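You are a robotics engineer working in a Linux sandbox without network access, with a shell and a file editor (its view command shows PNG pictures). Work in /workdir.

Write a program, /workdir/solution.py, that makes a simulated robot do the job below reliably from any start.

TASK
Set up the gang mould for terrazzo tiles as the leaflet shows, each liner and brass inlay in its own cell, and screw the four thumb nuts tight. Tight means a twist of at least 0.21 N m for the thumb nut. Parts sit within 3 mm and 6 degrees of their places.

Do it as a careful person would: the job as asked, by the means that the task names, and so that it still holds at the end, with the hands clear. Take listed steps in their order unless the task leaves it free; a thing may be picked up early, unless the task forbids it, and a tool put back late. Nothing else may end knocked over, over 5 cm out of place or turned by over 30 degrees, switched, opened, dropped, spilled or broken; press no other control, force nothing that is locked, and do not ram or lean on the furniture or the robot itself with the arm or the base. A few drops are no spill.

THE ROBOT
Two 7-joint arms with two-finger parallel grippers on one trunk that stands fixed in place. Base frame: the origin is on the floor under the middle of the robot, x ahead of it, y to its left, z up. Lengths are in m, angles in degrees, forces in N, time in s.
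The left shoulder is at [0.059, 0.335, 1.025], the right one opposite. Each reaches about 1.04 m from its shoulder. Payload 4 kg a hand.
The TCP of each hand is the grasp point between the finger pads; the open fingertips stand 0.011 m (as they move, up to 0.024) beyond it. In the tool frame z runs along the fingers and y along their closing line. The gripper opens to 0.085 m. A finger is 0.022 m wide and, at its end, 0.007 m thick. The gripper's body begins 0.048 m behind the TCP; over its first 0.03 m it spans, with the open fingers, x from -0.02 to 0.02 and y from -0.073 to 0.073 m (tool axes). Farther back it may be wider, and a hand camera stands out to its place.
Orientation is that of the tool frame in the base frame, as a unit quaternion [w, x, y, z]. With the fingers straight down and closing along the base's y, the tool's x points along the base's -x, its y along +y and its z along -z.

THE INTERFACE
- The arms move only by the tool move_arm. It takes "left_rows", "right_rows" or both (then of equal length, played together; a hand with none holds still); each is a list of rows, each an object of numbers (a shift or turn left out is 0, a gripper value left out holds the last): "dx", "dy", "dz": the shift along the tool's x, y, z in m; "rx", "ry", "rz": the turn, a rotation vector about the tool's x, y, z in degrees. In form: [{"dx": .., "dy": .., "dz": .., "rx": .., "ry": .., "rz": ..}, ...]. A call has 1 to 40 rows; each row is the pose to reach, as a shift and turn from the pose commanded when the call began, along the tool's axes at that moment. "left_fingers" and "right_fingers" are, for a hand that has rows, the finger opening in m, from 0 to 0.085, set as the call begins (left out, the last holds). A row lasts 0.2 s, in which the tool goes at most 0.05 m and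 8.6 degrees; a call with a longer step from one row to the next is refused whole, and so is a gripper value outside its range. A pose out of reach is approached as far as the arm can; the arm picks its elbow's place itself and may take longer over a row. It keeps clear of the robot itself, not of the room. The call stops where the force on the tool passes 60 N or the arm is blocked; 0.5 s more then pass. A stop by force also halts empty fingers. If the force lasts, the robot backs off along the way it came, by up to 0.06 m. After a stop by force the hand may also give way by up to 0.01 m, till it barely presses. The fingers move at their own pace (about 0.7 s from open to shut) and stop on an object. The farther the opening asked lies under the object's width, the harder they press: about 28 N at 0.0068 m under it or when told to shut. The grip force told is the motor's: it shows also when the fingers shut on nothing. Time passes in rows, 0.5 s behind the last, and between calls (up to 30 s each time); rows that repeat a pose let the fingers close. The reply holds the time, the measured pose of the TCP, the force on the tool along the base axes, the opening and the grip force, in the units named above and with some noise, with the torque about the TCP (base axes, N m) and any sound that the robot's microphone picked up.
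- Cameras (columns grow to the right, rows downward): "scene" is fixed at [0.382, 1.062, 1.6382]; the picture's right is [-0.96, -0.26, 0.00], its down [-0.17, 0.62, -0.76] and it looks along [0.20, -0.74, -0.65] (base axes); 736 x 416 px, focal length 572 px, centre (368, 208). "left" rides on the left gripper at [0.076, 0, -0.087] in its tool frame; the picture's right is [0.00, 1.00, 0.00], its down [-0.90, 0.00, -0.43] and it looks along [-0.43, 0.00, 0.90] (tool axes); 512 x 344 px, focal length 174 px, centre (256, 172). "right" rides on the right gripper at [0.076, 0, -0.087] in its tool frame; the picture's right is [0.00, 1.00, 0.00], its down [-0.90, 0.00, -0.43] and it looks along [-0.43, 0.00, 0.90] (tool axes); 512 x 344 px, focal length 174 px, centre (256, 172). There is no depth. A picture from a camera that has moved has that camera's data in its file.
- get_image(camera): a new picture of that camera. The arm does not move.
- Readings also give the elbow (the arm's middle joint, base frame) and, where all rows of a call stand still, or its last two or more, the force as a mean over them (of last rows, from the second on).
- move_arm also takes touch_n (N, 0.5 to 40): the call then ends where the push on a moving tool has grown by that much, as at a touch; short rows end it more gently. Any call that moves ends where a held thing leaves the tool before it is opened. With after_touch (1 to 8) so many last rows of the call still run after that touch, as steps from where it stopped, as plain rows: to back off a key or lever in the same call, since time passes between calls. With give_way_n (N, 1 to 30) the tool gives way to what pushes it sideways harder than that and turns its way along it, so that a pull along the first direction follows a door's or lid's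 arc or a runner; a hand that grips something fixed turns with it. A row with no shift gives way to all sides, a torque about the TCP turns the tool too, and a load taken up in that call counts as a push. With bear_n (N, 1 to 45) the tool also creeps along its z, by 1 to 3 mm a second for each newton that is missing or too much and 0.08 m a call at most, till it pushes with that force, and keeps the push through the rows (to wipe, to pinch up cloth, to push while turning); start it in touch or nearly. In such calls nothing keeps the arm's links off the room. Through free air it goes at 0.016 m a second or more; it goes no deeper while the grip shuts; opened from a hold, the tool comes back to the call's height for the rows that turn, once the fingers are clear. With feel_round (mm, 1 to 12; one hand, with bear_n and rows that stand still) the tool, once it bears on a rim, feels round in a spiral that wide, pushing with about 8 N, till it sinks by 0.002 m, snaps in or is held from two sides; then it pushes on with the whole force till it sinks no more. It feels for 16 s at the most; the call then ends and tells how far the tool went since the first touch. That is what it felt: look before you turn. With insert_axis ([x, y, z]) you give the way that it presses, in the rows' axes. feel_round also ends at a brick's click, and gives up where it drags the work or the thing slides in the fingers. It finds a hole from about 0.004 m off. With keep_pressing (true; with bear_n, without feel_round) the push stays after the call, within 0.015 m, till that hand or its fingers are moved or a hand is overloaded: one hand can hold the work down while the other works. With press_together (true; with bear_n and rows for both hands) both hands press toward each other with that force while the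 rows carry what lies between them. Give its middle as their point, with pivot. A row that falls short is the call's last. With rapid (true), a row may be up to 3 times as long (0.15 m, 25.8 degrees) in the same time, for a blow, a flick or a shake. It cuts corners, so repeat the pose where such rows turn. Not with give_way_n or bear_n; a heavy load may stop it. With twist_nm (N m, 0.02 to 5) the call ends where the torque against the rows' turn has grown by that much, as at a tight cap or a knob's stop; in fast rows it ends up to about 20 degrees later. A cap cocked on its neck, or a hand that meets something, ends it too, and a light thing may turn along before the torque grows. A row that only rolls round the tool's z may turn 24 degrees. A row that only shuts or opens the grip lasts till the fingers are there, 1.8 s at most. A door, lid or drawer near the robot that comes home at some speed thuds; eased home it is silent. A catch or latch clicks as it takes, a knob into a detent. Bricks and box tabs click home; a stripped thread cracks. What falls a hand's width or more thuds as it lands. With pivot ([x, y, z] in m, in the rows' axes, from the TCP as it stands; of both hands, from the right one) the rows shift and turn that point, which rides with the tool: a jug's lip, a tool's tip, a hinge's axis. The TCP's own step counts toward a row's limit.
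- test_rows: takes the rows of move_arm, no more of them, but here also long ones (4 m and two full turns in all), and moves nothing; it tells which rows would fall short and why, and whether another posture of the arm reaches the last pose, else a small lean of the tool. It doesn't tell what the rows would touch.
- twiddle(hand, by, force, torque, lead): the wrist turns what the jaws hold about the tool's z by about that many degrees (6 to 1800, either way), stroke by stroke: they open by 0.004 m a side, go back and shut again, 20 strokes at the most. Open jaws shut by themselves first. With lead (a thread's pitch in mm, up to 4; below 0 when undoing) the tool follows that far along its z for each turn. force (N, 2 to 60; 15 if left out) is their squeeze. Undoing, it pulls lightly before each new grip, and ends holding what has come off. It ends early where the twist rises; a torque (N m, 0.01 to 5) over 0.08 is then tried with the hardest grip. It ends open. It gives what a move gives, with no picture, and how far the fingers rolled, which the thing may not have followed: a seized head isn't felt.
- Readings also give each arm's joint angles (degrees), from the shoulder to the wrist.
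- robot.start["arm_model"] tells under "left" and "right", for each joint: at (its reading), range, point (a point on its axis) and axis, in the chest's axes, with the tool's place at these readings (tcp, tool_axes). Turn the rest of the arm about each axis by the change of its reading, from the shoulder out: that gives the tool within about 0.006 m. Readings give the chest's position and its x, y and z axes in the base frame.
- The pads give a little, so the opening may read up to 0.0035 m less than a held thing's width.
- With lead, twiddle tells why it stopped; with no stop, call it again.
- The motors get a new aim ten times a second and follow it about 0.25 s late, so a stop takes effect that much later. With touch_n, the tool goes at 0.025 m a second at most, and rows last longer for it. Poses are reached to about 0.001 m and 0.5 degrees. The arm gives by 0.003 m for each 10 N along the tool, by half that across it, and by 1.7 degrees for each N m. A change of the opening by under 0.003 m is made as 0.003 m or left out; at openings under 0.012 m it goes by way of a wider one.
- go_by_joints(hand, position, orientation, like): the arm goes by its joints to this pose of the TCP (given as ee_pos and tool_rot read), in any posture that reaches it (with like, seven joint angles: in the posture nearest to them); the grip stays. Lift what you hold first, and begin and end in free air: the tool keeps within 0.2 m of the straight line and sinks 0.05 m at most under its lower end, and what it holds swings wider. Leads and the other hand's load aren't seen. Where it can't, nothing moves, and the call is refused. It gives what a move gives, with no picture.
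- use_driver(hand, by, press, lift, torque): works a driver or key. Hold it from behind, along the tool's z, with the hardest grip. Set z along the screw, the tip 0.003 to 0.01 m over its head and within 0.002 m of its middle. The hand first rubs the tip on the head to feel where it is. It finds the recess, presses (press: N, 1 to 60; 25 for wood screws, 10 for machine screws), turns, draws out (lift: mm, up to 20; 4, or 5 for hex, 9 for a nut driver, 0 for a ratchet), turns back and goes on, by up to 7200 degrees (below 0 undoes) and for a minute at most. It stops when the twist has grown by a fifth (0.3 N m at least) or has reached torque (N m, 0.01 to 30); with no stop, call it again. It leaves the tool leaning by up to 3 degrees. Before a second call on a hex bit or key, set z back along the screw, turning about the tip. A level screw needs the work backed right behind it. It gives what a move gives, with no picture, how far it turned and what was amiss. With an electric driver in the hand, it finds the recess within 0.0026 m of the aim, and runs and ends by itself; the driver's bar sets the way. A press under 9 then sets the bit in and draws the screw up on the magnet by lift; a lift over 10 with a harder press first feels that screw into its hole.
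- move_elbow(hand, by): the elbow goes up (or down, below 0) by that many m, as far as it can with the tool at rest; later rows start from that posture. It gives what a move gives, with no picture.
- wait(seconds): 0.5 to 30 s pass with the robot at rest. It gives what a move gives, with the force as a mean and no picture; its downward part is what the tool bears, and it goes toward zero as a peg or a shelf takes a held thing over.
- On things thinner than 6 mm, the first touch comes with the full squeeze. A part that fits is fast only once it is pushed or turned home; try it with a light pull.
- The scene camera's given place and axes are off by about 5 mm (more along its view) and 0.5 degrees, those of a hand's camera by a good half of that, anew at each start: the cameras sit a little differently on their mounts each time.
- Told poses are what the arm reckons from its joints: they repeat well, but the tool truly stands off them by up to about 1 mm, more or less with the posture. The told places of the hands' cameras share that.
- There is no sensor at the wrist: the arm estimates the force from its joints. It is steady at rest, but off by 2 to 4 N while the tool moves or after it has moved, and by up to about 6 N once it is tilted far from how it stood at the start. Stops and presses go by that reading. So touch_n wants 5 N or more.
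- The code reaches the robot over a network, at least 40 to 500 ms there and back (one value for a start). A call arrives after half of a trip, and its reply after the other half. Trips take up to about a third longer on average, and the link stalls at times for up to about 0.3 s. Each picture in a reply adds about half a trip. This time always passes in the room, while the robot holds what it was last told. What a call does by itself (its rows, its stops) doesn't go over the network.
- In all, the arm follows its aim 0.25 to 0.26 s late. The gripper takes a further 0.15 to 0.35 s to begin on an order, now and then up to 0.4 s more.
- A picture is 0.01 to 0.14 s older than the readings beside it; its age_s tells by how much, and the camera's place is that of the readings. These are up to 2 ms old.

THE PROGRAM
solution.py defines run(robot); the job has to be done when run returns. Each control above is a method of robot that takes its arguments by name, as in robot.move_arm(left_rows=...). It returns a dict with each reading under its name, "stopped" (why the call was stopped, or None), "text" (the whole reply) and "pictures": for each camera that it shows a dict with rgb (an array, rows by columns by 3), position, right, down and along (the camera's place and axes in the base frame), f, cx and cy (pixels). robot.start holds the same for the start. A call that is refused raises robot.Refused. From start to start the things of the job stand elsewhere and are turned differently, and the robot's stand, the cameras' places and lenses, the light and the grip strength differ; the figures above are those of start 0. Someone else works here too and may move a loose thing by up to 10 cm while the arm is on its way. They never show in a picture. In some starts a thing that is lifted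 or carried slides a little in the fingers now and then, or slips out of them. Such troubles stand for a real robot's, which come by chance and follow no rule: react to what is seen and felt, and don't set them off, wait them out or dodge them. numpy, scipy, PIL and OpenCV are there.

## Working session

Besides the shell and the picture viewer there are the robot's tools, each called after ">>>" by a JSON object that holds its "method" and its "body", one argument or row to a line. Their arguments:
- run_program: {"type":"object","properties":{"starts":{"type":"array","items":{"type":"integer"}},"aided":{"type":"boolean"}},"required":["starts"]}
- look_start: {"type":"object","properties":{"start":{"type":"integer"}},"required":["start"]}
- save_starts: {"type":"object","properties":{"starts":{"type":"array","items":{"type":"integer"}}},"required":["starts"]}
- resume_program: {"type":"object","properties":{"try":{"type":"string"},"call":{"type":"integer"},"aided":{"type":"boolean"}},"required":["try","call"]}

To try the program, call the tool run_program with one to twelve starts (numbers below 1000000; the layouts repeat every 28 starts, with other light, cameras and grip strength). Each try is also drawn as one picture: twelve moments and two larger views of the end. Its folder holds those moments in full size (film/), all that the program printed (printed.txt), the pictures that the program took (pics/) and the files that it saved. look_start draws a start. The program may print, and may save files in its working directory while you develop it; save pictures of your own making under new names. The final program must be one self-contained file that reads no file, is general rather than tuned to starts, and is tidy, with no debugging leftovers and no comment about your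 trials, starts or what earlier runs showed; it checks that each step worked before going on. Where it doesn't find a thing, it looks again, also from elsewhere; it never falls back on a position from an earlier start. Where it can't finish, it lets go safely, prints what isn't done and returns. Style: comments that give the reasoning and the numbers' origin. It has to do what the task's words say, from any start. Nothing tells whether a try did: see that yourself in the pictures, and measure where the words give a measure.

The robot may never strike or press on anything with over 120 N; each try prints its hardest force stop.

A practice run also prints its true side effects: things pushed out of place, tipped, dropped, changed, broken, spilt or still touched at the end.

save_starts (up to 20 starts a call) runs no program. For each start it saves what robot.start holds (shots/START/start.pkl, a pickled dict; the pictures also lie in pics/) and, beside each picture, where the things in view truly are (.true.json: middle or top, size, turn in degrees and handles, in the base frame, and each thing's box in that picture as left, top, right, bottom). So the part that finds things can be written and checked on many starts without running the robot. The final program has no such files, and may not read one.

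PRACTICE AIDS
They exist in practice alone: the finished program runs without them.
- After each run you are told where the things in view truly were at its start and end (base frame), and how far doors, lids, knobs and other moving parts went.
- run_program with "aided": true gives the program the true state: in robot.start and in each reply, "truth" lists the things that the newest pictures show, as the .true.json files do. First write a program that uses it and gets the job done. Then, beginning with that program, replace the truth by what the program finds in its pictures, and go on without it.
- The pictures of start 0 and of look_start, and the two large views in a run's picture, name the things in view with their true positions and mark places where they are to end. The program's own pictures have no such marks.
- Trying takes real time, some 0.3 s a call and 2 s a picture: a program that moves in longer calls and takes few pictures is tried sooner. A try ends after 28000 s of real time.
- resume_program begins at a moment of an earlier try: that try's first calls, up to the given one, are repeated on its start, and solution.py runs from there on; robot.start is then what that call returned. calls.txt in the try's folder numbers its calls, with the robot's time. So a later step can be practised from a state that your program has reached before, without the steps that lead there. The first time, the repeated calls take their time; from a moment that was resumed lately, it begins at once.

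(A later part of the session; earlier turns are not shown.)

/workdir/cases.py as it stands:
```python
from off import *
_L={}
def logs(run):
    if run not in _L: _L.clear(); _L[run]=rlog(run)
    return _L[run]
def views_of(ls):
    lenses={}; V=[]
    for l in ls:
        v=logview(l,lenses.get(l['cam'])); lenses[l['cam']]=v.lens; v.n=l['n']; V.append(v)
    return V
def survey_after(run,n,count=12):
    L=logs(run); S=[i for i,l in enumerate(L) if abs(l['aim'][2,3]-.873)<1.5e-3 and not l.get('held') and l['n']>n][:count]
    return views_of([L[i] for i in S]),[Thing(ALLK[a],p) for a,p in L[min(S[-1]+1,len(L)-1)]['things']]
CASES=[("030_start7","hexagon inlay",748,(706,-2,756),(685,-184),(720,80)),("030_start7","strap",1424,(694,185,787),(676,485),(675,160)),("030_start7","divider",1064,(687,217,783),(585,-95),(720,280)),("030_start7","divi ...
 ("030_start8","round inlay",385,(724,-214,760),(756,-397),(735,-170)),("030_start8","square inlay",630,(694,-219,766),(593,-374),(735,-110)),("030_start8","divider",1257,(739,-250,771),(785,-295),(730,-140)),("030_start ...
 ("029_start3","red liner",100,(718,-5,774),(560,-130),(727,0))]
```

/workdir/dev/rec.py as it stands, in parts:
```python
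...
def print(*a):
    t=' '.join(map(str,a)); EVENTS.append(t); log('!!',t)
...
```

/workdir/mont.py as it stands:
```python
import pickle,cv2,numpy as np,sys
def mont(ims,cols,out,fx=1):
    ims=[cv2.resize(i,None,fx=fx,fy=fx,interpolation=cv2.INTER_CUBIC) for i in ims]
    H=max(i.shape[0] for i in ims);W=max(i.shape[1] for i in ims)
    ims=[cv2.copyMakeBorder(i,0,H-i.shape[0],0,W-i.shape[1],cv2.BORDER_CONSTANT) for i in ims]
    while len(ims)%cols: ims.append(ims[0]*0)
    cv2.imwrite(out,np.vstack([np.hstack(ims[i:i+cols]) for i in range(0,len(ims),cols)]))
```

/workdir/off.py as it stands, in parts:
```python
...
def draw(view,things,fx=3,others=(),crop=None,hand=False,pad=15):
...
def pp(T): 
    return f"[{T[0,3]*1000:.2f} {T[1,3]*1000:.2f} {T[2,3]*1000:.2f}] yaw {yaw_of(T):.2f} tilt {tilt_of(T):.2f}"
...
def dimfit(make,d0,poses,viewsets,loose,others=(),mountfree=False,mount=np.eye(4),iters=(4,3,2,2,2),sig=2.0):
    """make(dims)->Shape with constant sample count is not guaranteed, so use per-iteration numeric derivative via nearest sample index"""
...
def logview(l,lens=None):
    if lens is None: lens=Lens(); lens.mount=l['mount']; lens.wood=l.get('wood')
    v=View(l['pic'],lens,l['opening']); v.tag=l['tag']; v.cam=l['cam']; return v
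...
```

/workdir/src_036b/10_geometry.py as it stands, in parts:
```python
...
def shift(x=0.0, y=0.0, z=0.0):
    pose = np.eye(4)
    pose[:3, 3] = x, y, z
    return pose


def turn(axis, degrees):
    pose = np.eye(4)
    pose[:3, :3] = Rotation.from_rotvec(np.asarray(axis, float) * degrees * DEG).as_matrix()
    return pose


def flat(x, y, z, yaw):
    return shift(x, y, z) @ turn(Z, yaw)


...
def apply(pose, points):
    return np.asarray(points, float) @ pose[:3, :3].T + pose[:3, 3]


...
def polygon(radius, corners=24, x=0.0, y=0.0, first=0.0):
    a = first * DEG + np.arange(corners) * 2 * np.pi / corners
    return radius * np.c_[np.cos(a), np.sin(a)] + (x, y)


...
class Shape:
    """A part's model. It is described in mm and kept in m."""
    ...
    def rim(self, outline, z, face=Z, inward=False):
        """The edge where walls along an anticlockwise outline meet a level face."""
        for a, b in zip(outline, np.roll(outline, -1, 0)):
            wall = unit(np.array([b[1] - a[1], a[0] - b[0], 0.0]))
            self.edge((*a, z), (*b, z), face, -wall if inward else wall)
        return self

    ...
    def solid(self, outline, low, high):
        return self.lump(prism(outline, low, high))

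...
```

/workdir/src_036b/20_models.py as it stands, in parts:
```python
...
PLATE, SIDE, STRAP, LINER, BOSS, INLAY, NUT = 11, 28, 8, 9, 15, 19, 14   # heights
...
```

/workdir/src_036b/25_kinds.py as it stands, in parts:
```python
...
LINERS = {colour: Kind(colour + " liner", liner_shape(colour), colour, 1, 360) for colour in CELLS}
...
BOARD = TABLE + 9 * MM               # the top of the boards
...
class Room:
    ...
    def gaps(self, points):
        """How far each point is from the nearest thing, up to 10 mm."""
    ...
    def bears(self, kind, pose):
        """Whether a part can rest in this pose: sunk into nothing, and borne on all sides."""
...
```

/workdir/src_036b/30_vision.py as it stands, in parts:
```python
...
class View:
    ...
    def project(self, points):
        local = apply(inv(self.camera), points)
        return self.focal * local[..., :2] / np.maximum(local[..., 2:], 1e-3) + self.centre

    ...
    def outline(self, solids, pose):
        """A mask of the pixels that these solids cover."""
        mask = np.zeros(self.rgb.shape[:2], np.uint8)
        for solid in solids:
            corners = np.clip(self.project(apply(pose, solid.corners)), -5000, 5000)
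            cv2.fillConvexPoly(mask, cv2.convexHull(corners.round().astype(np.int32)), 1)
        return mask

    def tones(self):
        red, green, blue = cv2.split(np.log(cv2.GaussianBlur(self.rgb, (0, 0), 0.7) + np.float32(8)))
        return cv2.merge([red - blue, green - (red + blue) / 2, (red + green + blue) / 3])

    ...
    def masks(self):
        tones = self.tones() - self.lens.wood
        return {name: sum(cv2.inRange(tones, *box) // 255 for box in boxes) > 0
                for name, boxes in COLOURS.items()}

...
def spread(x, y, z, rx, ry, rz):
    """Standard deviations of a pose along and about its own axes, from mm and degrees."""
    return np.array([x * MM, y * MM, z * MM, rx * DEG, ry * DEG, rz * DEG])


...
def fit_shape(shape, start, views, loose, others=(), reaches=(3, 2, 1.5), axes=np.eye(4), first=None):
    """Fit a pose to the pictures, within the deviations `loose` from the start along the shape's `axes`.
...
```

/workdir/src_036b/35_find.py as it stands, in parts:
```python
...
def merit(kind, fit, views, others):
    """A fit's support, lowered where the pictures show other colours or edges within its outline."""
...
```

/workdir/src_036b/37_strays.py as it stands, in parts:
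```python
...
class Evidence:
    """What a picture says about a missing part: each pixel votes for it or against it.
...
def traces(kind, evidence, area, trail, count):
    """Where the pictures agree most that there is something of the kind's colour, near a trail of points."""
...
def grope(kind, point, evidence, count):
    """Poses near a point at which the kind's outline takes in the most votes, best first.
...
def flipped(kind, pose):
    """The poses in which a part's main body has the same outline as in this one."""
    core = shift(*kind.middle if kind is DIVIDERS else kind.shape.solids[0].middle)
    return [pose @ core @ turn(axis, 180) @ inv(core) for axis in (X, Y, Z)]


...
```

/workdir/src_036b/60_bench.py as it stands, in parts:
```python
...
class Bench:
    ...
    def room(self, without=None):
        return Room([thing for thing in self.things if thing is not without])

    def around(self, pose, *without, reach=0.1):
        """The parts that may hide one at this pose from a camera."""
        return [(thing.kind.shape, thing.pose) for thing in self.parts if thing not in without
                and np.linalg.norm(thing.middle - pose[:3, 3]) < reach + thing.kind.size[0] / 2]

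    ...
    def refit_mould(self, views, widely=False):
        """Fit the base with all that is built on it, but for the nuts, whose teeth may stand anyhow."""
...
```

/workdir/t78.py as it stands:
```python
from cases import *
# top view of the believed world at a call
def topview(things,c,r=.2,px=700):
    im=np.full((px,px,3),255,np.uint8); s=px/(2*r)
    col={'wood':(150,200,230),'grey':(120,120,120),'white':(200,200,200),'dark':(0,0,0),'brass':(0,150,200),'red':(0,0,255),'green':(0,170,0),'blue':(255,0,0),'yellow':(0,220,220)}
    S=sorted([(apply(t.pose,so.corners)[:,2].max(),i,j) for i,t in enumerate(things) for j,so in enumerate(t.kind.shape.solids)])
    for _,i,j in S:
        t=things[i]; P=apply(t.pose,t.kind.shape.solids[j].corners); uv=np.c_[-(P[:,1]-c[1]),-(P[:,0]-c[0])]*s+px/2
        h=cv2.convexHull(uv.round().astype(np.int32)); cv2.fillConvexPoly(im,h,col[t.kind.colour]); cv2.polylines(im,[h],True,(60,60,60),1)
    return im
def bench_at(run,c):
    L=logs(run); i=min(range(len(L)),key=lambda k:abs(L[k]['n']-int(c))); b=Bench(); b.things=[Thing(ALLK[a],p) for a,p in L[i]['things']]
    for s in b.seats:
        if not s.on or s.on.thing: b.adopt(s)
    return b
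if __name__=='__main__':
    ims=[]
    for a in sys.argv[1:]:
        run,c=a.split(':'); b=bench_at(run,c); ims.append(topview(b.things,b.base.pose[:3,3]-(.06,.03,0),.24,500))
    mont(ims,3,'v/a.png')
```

View /workdir/v/a.png

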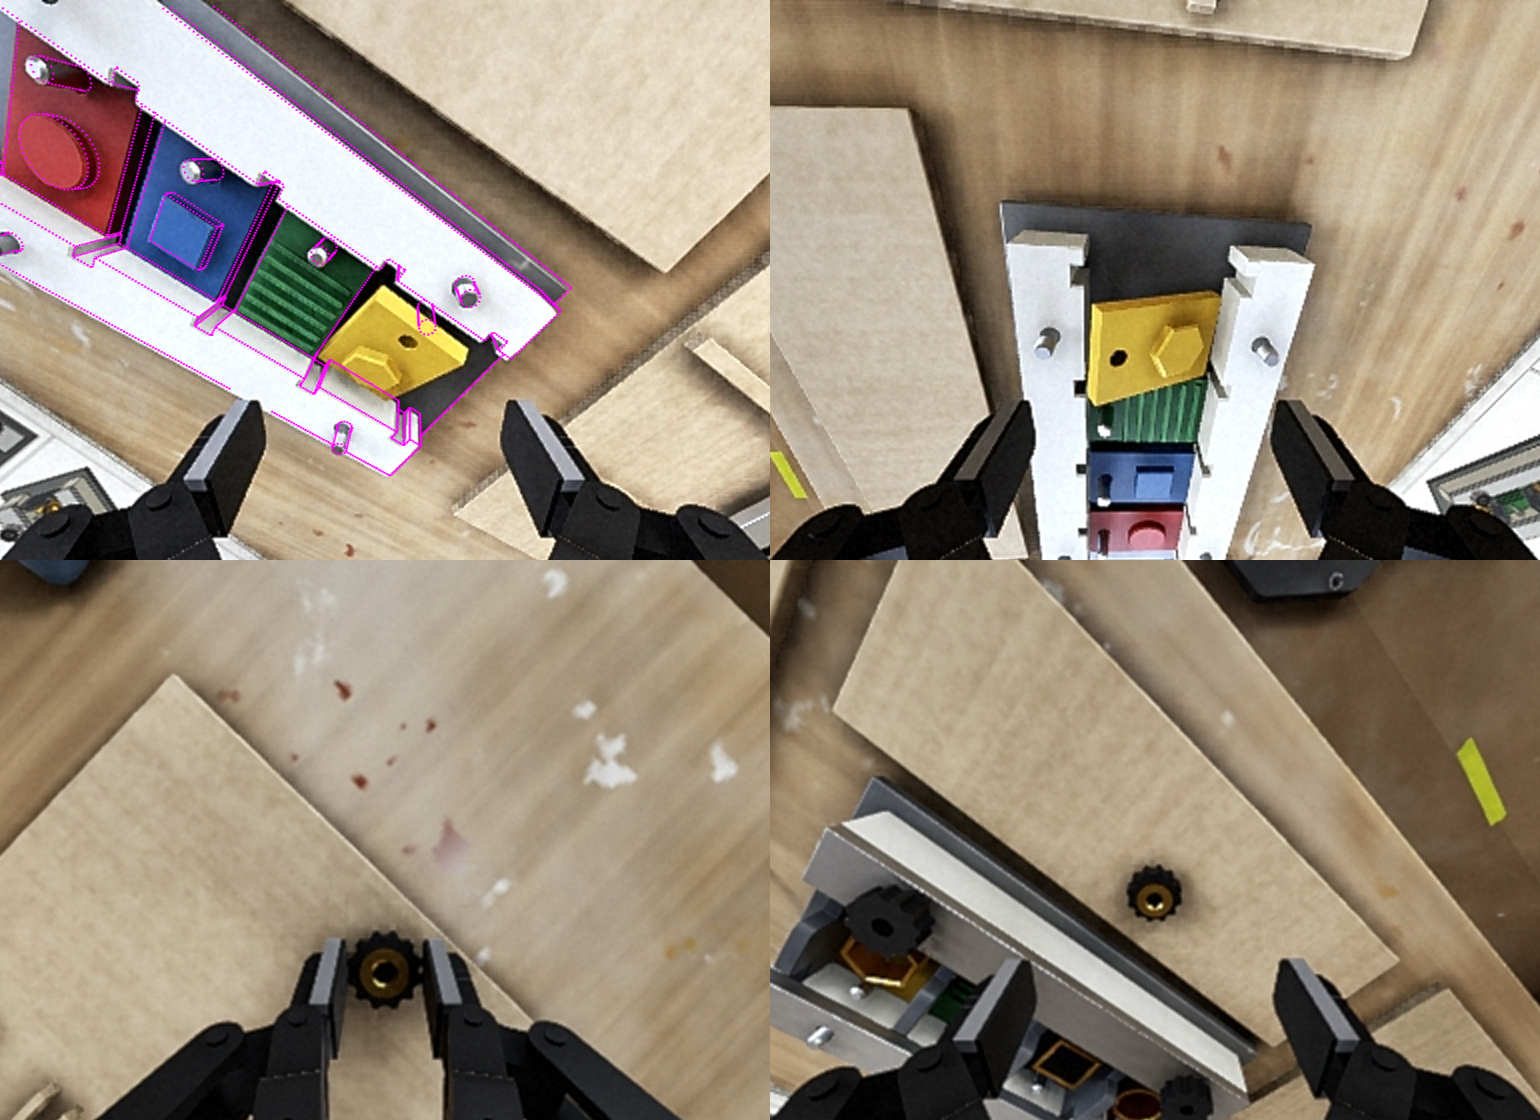

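```bash
cd /workdir && cat t87.py off.py; python3 - <<'E'
from t78 import *
L=logs('037_start120'); V=views_of([l for l in L if l['n'] in (204,208,210)]); b=bench_at('037_start120',210)
k=LINERS['yellow']; print([t.kind.name for t in b.things])
b.refit_mould(V)
ev=[Evidence(v,'yellow',b.things) for v in V]; room=b.room(); point=np.array([.724,.002,.778]); others=b.around(shift(*point))
point=traces(k,ev,np.array([point[:2]-.04,point[:2]+.04]),[point],1)[0]; print(point)
for s in grope(k,point,ev,8):
    for p in [s]+flipped(k,s):
        f=fit_shape(k.shape,p,V,spread(3,3,3,8,8,8),others,(4,3,2,1.5),shift(*k.middle))
        print(pp(p),'->',pp(f.pose),round(f.support,2),round(merit(k,f,V,others),2),room.bears(k,f.pose),round(room.gaps(apply(f.pose,k.skin)).min()*1000,1))
E
```

```text
from t78 import *
import re,time
G=Bench.examine.__globals__
def nt(*w):
    if w[0]=='examined': print('   now',[round(float(x),2) for x in w[2:-1]],pp(w[-1]))
G['note']=nt
for a in sys.argv[1:]:
    run,lo,hi=a.split(':'); T=open(glob.glob(f'runs/{run}/trace.txt')[0]).read().splitlines(); L=logs(run); n=0; k=0
    for l in T:
        if '[look' in l: n=int(l.split()[2])
        if l.startswith('  examined'):
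            k+=1
            if not int(lo)<=k<=int(hi): continue
            i=[x['n'] for x in L].index(n); V=views_of(L[i-2:i+1]); b=bench_at(run,n); name=re.match(r'  examined (\D+) \d',l).group(1)
            # the point the tool aimed at
            A=sum(np.eye(3)-np.outer(v.tool[:3,2],v.tool[:3,2]) for v in V)+1e-4*np.diag([0,0,1]); B=sum((np.eye(3)-np.outer(v.tool[:3,2],v.tool[:3,2]))@v.tool[:3,3] for v in V)+1e-4*np.array([0,0,.77])
            p=np.linalg.solve(A,B); p[2]=np.clip(p[2],.75,.79); print(k,n,l[2:],p.round(3)); r=b.examine(ALLK[name],p,V)
import pickle,glob,sys
def lib(files=None):
    g={}
    for f in sorted(glob.glob('/workdir/src/*.py')):
        exec(compile(open(f).read(),f,'exec'),g)
    return g
globals().update(lib())
from mont import mont
def toolpose(st,h):
    q=st[h+'_tool_rot']; T=shift(*st[h+'_ee_pos']); T[:3,:3]=Rotation.from_quat([q[1],q[2],q[3],q[0]]).as_matrix(); return T
def oldview(l,mount=np.eye(4)):
    h=l['cam']; return View(l['pic'],mount,toolpose(l['state'],h),l['state'][h+'_gripper_width'])
def draw(view,things,fx=3,others=(),crop=None,hand=False,pad=15):
    im=cv2.resize(np.ascontiguousarray(view.rgb[...,::-1]),None,fx=fx,fy=fx,interpolation=cv2.INTER_CUBIC)
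    allp=[]
    for i,(sh,po) in enumerate(things):
        s=view.edges_of(sh,po,[t for j,t in enumerate(things) if j!=i]+list(others))
        if not len(s): continue
        px=view.project(apply(po,s[:,:3])); allp.append(px)
        for u in (px+.5)*fx-.5: cv2.circle(im,(int(round(u[0]*16)),int(round(u[1]*16))),8 if fx<4 else 14,(255,0,255),-1,cv2.LINE_AA,4)
    if hand:
        for so in hand_shape(view.opening).in_view:
            px=view.project(apply(view.tool,so.corners)); hull=cv2.convexHull(np.clip((px+.5)*fx-.5,-5e3,5e3).astype(np.int32))
            cv2.polylines(im,[hull],True,(0,255,0),1)
    if crop and allp:
        a=np.vstack(allp); lo=np.maximum(a.min(0)-pad,0)*fx; hi=(a.max(0)+pad)*fx
        im=im[int(lo[1]):int(hi[1]),int(lo[0]):int(hi[0])]
    return im
def pp(T): 
    return f"[{T[0,3]*1000:.2f} {T[1,3]*1000:.2f} {T[2,3]*1000:.2f}] yaw {yaw_of(T):.2f} tilt {tilt_of(T):.2f}"
def ps(T):
    s=to_step(T); return str(np.round(np.r_[s[:3]*1000,s[3:]/DEG],2))
def dimfit(make,d0,poses,viewsets,loose,others=(),mountfree=False,mount=np.eye(4),iters=(4,3,2,2,2),sig=2.0):
    """make(dims)->Shape with constant sample count is not guaranteed, so use per-iteration numeric derivative via nearest sample index"""
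    from scipy.optimize import least_squares
    names=list(d0); d=np.array([d0[k] for k in names],float); dinit=d.copy(); poses=list(poses); exp=list(poses)
    for reach in iters:
        sh=make(dict(zip(names,d))); D=[]
        for k in range(len(d)):
            for e in (1e-3,-1e-3):
                dd=d.copy(); dd[k]+=e; s2=make(dict(zip(names,dd)))
                if len(s2.samples)==len(sh.samples): break
            D.append((s2.samples[:,:3]-sh.samples[:,:3])/e)
        D=np.stack(D,-1)
        sh.samples=np.c_[sh.samples,np.arange(len(sh.samples))]
        n=len(d)+6*len(poses)+6; A=np.zeros((n,n)); b=np.zeros(n); tot=0;L=0;sq=0
        for i,(po,views) in enumerate(zip(poses,viewsets)):
            sl=slice(len(d)+6*i,len(d)+6*i+6); A[sl,sl]+=np.diag(loose**-2.); b[sl]-=to_step(inv(exp[i])@po)/loose**2
            for v in views:
                s=v.edges_of(sh,po,others)
                if not len(s): continue
                m=Matches(v,s,po,reach); pts,miss,w=m.errors(po,reach*0.35); g=m.gradient(pts)
                J=np.zeros((len(s),n)); J[:,:len(d)]=np.einsum('ni,nik->nk',g@po[:3,:3],D[s[:,14].astype(int)])
                J[:,sl]=lever(pts,g,po)
                if mountfree: J[:,-6:]=-lever(pts,g,v.camera)
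                A+=J.T@(J*w[:,None]); b-=J.T@(miss*w); tot+=w.sum(); L+=m.length.sum(); sq+=(w*miss**2).sum()
        pm=spread(3,3,3,.4,.4,.4)**-2.; A[-6:,-6:]+=np.diag(pm)
        if mountfree: b[-6:]-=pm*to_step(mount)
        A[:len(d),:len(d)]+=np.eye(len(d))/sig**2; b[:len(d)]-=(d-dinit)/sig**2
        x=np.linalg.solve(A,b); d+=x[:len(d)]
        for i in range(len(poses)): poses[i]=poses[i]@from_step(x[len(d)+6*i:len(d)+6*i+6])
        if mountfree:
            mount=mount@from_step(x[-6:])
            for vs in viewsets:
                for v in vs: v.lens.mount=mount
    sd=np.sqrt(np.diag(np.linalg.inv(A)))[:len(d)]
    print(' '.join(f'{k}={v:.2f}({s:.2f})' for k,v,s in zip(names,d,sd)),'| support %.2f rms %.2f'%(tot/L,np.sqrt(sq/tot)))
    return dict(zip(names,d)),poses,mount
def logview(l,lens=None):
    if lens is None: lens=Lens(); lens.mount=l['mount']; lens.wood=l.get('wood')
    v=View(l['pic'],lens,l['opening']); v.tag=l['tag']; v.cam=l['cam']; return v
def loadlog(n): return pickle.load(open(glob.glob(f'/workdir/runs/{n:03d}_*/log.pkl')[0],'rb'))

SURV={int(f.split('start')[1].split('/')[0]):f for f in sorted(glob.glob('/workdir/runs/00[89]_*/log.pkl'))}
def surv(s): return pickle.load(open(SURV[s],'rb'))

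def survviews(s):
    le={h:Lens() for h in HANDS}; V=[logview(l,le[l['cam']]) for l in surv(s)]
    for h in HANDS: le[h].learn_wood([v for v in V if v.cam==h and v.tag=='survey'])
    for h in HANDS: W=[v for v in V if v.cam==h and v.tag=="survey"]; fit_mount(W)
    return V

def readlog(path):
    L=[]
    with open(path,'rb') as f:
        while True:
            try: l=pickle.load(f)
            except EOFError: return L
            if isinstance(l,list): return l
            if 'pic' in l: l['pic']['rgb']=cv2.imdecode(l['pic']['png'],1)
            L.append(l)
np.set_printoptions(suppress=True,linewidth=200)
SURV.pop(8); SURV.pop(24)
for f in sorted(glob.glob('/workdir/runs/0[1-9]*_start*/log.pkl')+glob.glob('/workdir/runs/[1-9]*_start*/log.pkl')):
    s=int(f.split('start')[1].split('/')[0])
    if 'resume' not in f and s not in SURV: SURV[s]=f
def surv(s): return [l for l in readlog(SURV[s])[:16] if l['tag'] in ('survey','cal')]
ALLK={k.name:k for k in [BASE,SIDES,STRAPS,DIVIDERS,NUTS,TRAY,LINER_TRAY,RACK,CRADLE,*LINERS.values(),*INLAYS.values()]}
def rlog(n): return readlog(glob.glob(f'/workdir/runs/{n}*/log.pkl')[0])
def world(l,boards=False): return [(ALLK[n].shape,p) for n,p in l['things'] if boards or ALLK[n].colour!='wood']
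def loadck(f):
    d=pickle.load(open(f,'rb')); b=Bench()
    b.things=[Thing(ALLK[n],p) for n,p in d['things']]
    for s,i in zip(b.seats,d['seats']): s.thing=None if i is None else b.things[i]
    return b
['base', 'slotted side', 'slotted side', 'strap', 'strap', 'blue liner', 'green liner', 'divider', 'divider', 'divider', 'divider', 'divider', 'rack', 'liner board', 'board', 'cradle', 'cradle', 'cradle', 'cradle', 'cradle', 'round inlay', 'square inlay', 'thumb nut', 'thumb nut', 'thumb nut', 'thumb nut', 'red liner', 'hexagon inlay']
[0.73  0.002 0.77 ]
[725.18 2.29 769.12] yaw 86.34 tilt 29.02 -> [725.59 2.34 768.69] yaw 86.65 tilt 29.55 0.69 0.52 False 0.8
[729.54 2.10 776.99] yaw 88.75 tilt 150.98 -> [730.10 2.04 776.60] yaw 85.69 tilt 150.64 0.76 0.36 True -2.2
[729.54 2.10 776.99] yaw -91.25 tilt 150.98 -> [730.10 2.04 776.60] yaw -94.31 tilt 150.64 0.76 0.36 False 0.9
[725.18 2.29 769.12] yaw -93.66 tilt 29.02 -> [725.71 2.34 768.75] yaw -93.31 tilt 29.36 0.51 0.38 False 0.9
[724.51 2.08 767.22] yaw 86.14 tilt 32.61 -> [725.59 2.34 768.68] yaw 86.65 tilt 29.56 0.69 0.52 False 0.8
[729.35 1.90 774.80] yaw 89.56 tilt 147.39 -> [730.09 2.04 776.60] yaw 85.70 tilt 150.64 0.76 0.36 True -2.2
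[729.35 1.90 774.80] yaw -90.44 tilt 147.39 -> [730.09 2.04 776.60] yaw -94.30 tilt 150.64 0.76 0.36 False 0.9
[724.51 2.08 767.22] yaw -93.86 tilt 32.61 -> [725.70 2.34 768.75] yaw -93.31 tilt 29.37 0.51 0.38 False 0.9
[725.15 2.43 771.71] yaw 86.53 tilt 29.64 -> [725.59 2.34 768.69] yaw 86.65 tilt 29.55 0.69 0.52 False 0.8
[729.59 2.14 779.53] yaw 86.06 tilt 150.36 -> [730.09 2.04 776.61] yaw 85.70 tilt 150.64 0.76 0.36 True -2.2
[729.59 2.14 779.53] yaw -93.94 tilt 150.36 -> [730.09 2.04 776.61] yaw -94.30 tilt 150.64 0.76 0.36 False 0.9
[725.15 2.43 771.71] yaw -93.47 tilt 29.64 -> [725.70 2.34 768.76] yaw -93.31 tilt 29.36 0.51 0.38 False 0.9
[730.09 1.97 776.16] yaw -90.24 tilt 150.73 -> [730.10 2.04 776.60] yaw -94.30 tilt 150.65 0.76 0.36 False 0.9
[725.69 2.13 768.31] yaw -93.84 tilt 29.27 -> [725.70 2.34 768.75] yaw -93.31 tilt 29.36 0.51 0.38 False 0.9
[725.69 2.13 768.31] yaw 86.16 tilt 29.27 -> [725.59 2.34 768.69] yaw 86.65 tilt 29.55 0.69 0.52 False 0.8
[730.09 1.97 776.16] yaw 89.76 tilt 150.73 -> [730.10 2.04 776.60] yaw 85.70 tilt 150.65 0.76 0.36 True -2.2
[725.32 2.05 769.33] yaw -92.88 tilt 31.38 -> [725.70 2.34 768.75] yaw -93.31 tilt 29.36 0.51 0.38 False 0.9
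[730.00 1.76 777.01] yaw -94.13 tilt 148.62 -> [730.09 2.04 776.60] yaw -94.31 tilt 150.64 0.76 0.36 False 0.9
[730.00 1.76 777.01] yaw 85.87 tilt 148.62 -> [730.09 2.04 776.60] yaw 85.69 tilt 150.64 0.76 0.36 True -2.2
[725.32 2.05 769.33] yaw 87.12 tilt 31.38 -> [725.59 2.34 768.69] yaw 86.65 tilt 29.55 0.69 0.52 False 0.8
[724.74 2.11 765.75] yaw 87.10 tilt 22.62 -> [724.97 2.55 765.56] yaw 86.69 tilt 19.61 0.45 0.33 True -0.8
[728.19 1.88 774.05] yaw 85.04 tilt 157.38 -> [727.66 2.07 773.38] yaw 76.55 tilt 159.01 0.51 0.19 True -2.2
[728.19 1.88 774.05] yaw -94.96 tilt 157.38 -> [727.66 2.07 773.38] yaw -103.45 tilt 159.01 0.51 0.19 True -0.8
[724.74 2.11 765.75] yaw -92.90 tilt 22.62 -> [724.52 2.56 765.08] yaw -93.24 tilt 20.90 0.34 0.26 True -1.0
[724.98 1.98 767.65] yaw -92.40 tilt 32.43 -> [725.70 2.34 768.74] yaw -93.31 tilt 29.36 0.51 0.38 False 0.9
[729.81 2.04 775.24] yaw -86.15 tilt 147.57 -> [730.09 2.04 776.60] yaw -94.29 tilt 150.64 0.76 0.36 False 0.9
[729.81 2.04 775.24] yaw 93.85 tilt 147.57 -> [730.09 2.04 776.60] yaw 85.71 tilt 150.64 0.76 0.36 True -2.2
[724.98 1.98 767.65] yaw 87.60 tilt 32.43 -> [725.59 2.34 768.69] yaw 86.65 tilt 29.56 0.69 0.52 False 0.8
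[726.48 1.76 769.59] yaw -94.18 tilt 28.17 -> [725.71 2.34 768.75] yaw -93.31 tilt 29.36 0.51 0.38 False 0.9
[730.72 1.48 777.53] yaw -93.34 tilt 151.83 -> [730.10 2.04 776.60] yaw -94.31 tilt 150.65 0.76 0.36 False 0.9
[730.72 1.48 777.53] yaw 86.66 tilt 151.83 -> [730.10 2.04 776.60] yaw 85.69 tilt 150.65 0.76 0.36 True -2.2
[726.48 1.76 769.59] yaw 85.82 tilt 28.17 -> [725.59 2.34 768.69] yaw 86.65 tilt 29.55 0.69 0.52 False 0.8
```

```bash
cd /workdir && cat > t88.py <<'E'
from t78 import *
L=logs('037_start119'); ims=[]
def crop(l,p,r=32,fx=8):
    v=logview(l); u=v.project(np.array(p)).round().astype(int); im=v.rgb[max(u[1]-r,0):u[1]+r,max(u[0]-r,0):u[0]+r,::-1]
    return cv2.resize(np.ascontiguousarray(im),(380,380),interpolation=cv2.INTER_CUBIC)
for n in (1188,1190,1192,1267,1273): ims.append(crop(next(l for l in L if l['n']==n),(.6065,.156,.757),24))
for n in (1368,): ims.append(crop(next(l for l in L if l['n']==n),(.527,-.268,.755),24))
for n in (1372,1378):
    l=next(l for l in L if l['n']==n); v=logview(l); ims.append(crop(l,apply(v.tool,(0,0,.02))))
mont(ims,4,'v/a.png')
E
python3 t88.py; awk '/!! 3086/{p=1} p' runs/037_start119/trace.txt | grep -E 'found|plan|!!|gone' | cut -c1-120 | head -40; grep -n 'nut' runs/037_start119/trace.txt | head -12 | cut -c1-150
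```

```text
!! 3086 s: the thumb nut did not get down to its spot
  found thumb nut [707.6 119.1 773.3] yaw 55.9 tilt 90.1
  plan thumb nut 3 left True 0.72 5.0 30.0 6.0 0.0 0.0
!! 3672 s: no way was found to bring the thumb nut 4
  gone thumb nut 0.19
  found thumb nut [803.1 239.4 749.0] yaw 19.8 tilt 0.0
  found thumb nut [803.1 239.4 749.0] yaw 20.0 tilt 0.0
  found thumb nut [689.0 174.6 772.9] yaw -169.5 tilt 86.2
!! 4072 s: no way was found to bring the thumb nut 4
  found thumb nut [814.4 236.1 745.2] yaw -3.0 tilt 38.5
  found thumb nut [803.5 258.0 764.4] yaw 93.0 tilt 90.2
!! 4341 s: no way was found to bring the thumb nut 4
  gone thumb nut 0.17
  found thumb nut [803.3 237.2 749.0] yaw -0.3 tilt 0.0
  found thumb nut [689.4 174.5 773.0] yaw 67.0 tilt 84.5
!! 4520 s: no way was found to bring the thumb nut 4
  found thumb nut [688.6 172.3 774.8] yaw 177.7 tilt 84.6
!! 4666 s: no way was found to bring the thumb nut 4
  found thumb nut [813.0 237.2 743.2] yaw 25.1 tilt 28.2
  found thumb nut [689.3 173.8 773.1] yaw -88.8 tilt 85.7
!! 5210 s: no way was found to bring the thumb nut 4
!! GIVE UP no way was found to bring the thumb nut 4
30:  found thumb nut [649.2 -247.6 749.0] yaw 3.8 tilt 0.0
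31:  found thumb nut [652.7 -353.4 740.0] yaw 6.5 tilt 0.0
32:  found thumb nut [682.7 -295.2 740.0] yaw 9.3 tilt 0.0
33:  found thumb nut [539.6 -268.1 745.9] yaw 2.7 tilt 41.3
52:  examined thumb nut 0.53 0.49 [540.9 -268.4 747.2] yaw 123.4 tilt 41.6
53:  found thumb nut [540.9 -268.4 745.9] yaw 123.4 tilt 41.6
493:  plan thumb nut 1 left True 1.84 20.0 30.0 6.0 0.0 0.0
495:  confirm thumb nut 0.74 0.64 [0.64 0.58 0.   0.   0.   0.13]
502:nut 7.6 True l [674.3 247.4 824.5] e [ 0.2 -0.1  0. ] [-0.05 -0.11 -0.08] F [-1.8  1.8 -0.9] Tq [-0.13, -0.26, -0.18] w 29.9 27.8 t 1648.2  5 (lef
527:  plan thumb nut 2 right True 0.86 10.0 30.0 6.0 0.0 0.0
529:  confirm thumb nut 0.6 0.53 [ 0.26  0.14  0.    0.    0.   -0.16]
536:nut 8.3 True r [674.1  69.4 824. ] e [ 0.1 -1.1 -0.2] [0.15 0.29 0.26] F [-0.7 -3.6 -1. ] Tq [0.22, 0.2, 0.03] w 29.9 28.1 t 1905.1  6 (right hand
```

View /workdir/v/a.png

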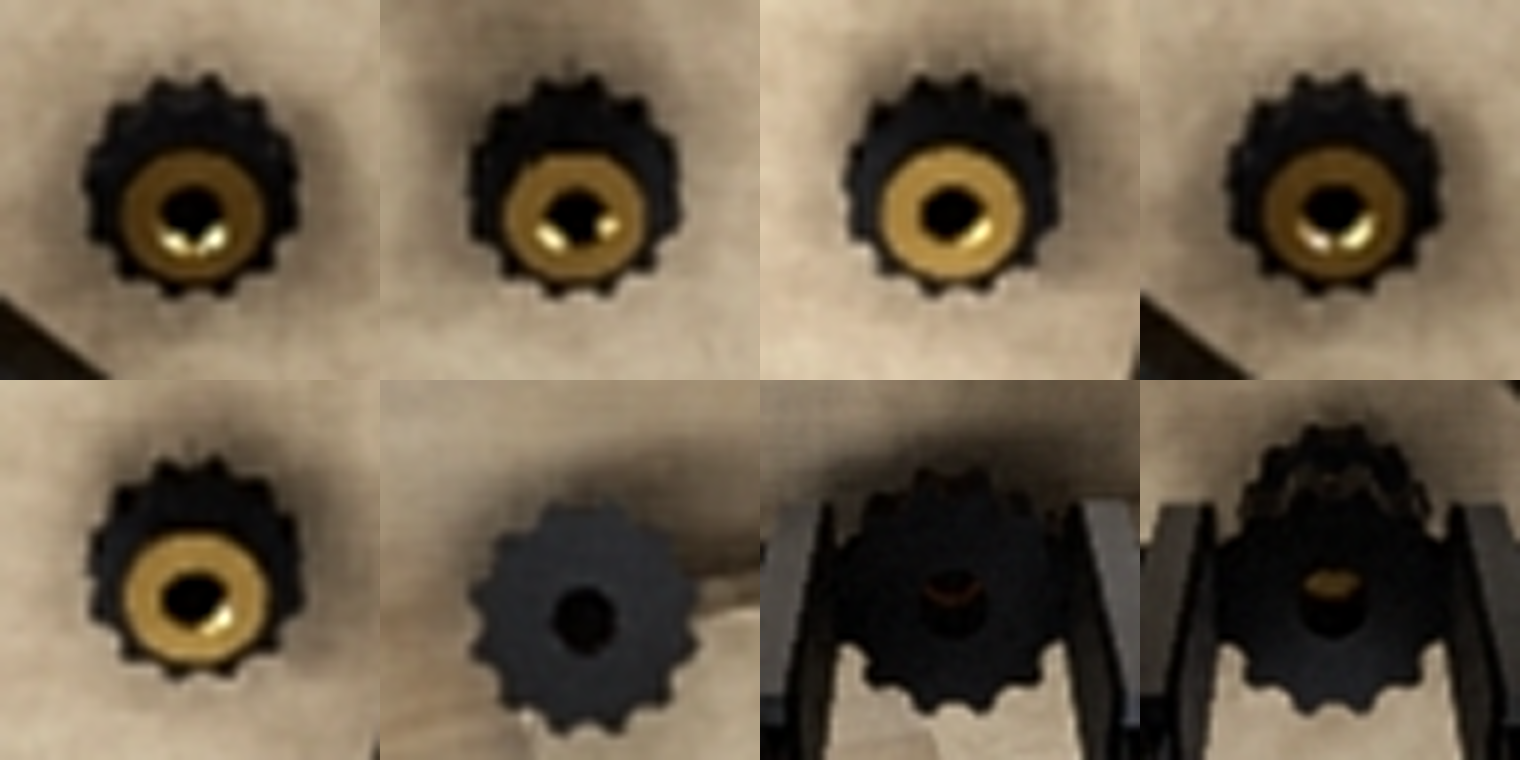

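```bash
cd /workdir && cat > t89.py <<'E'
from t78 import *
L=logs('037_start119')
def make(d):
    teeth, gaps = polygon(15.4, 12), polygon(13.1, 12, first=15)
    star = np.stack([teeth, gaps], 1).reshape(-1, 2)
    s = Shape().rim(star, NUT).rim(star, d['hub'], -Z).rim(polygon(d['r'],16),0,-Z).rim(polygon(d['hole'],16),0,-Z,inward=True)
    return s.solid(polygon(13.5, 12), d['hub'], NUT).solid(polygon(d['r'], 16), 0, d['hub'])
sets=[views_of([l for l in L if l['n'] in ns]) for ns in ((1188,1190,1192),(1267,1269,1273),(963,965,967))]
poses=[flat(*p,BOARD+.014,y)@turn(X,180) for p,y in (((.606,.1557),1),((.6065,.156),1),((.678,-.2542),29))]
d,P,_=dimfit(make,dict(hub=4,r=9.5,hole=4.5),poses,sets,spread(3,3,3,.3,.3,6),iters=(3,2,2,1.5,1.5,1.5))
print([pp(p) for p in P])
for V,p in zip(sets,P):
    for v in V:
        m=v.outline(make(d).solids[1:],p)>0; print({k:round(x[m].mean(),2) for k,x in v.masks.items() if x[m].mean()>.02}, np.median((v.tones()-v.lens.wood)[m],0).round(2))
mont([cv2.resize(draw(v,[(make(d),p)],8,crop=True,pad=6),(300,300)) for V,p in zip(sets,P) for v in V],5,'v/a.png')
E
python3 t89.py
```

```text
hub=4.23(0.20) r=9.18(0.06) hole=4.02(0.10) | support 0.58 rms 0.24
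['[606.57 156.11 763.98] yaw -139.80 tilt 179.95', '[606.41 155.98 764.02] yaw -154.13 tilt 179.97', '[678.09 -254.33 764.00] yaw -93.99 tilt 179.95']
{'wood': np.float64(0.06), 'dark': np.float64(0.05), 'yellow': np.float64(0.55), 'brass': np.float64(0.89), 'black': np.float64(0.15)} [ 0.74  0.17 -1.11]
{'wood': np.float64(0.04), 'dark': np.float64(0.04), 'yellow': np.float64(0.57), 'brass': np.float64(0.9), 'black': np.float64(0.12)} [ 0.6   0.15 -0.68]
{'wood': np.float64(0.03), 'yellow': np.float64(0.65), 'brass': np.float64(0.48), 'black': np.float64(0.09)} [ 0.54  0.16 -0.33]
{'wood': np.float64(0.07), 'dark': np.float64(0.04), 'yellow': np.float64(0.54), 'brass': np.float64(0.88), 'black': np.float64(0.16)} [ 0.74  0.17 -1.11]
{'wood': np.float64(0.03), 'dark': np.float64(0.03), 'yellow': np.float64(0.63), 'brass': np.float64(0.93), 'black': np.float64(0.14)} [ 0.63  0.16 -0.71]
{'wood': np.float64(0.07), 'dark': np.float64(0.03), 'yellow': np.float64(0.6), 'brass': np.float64(0.54), 'black': np.float64(0.08)} [ 0.52  0.15 -0.37]
{'dark': np.float64(0.04), 'yellow': np.float64(0.59), 'brass': np.float64(0.93), 'black': np.float64(0.16)} [ 0.59  0.15 -0.68]
{'dark': np.float64(0.05), 'yellow': np.float64(0.54), 'brass': np.float64(0.96), 'black': np.float64(0.17)} [ 0.6   0.15 -0.8 ]
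{'wood': np.float64(0.09), 'dark': np.float64(0.1), 'yellow': np.float64(0.43), 'brass': np.float64(0.86), 'black': np.float64(0.22)} [ 0.67  0.14 -1.19]
```

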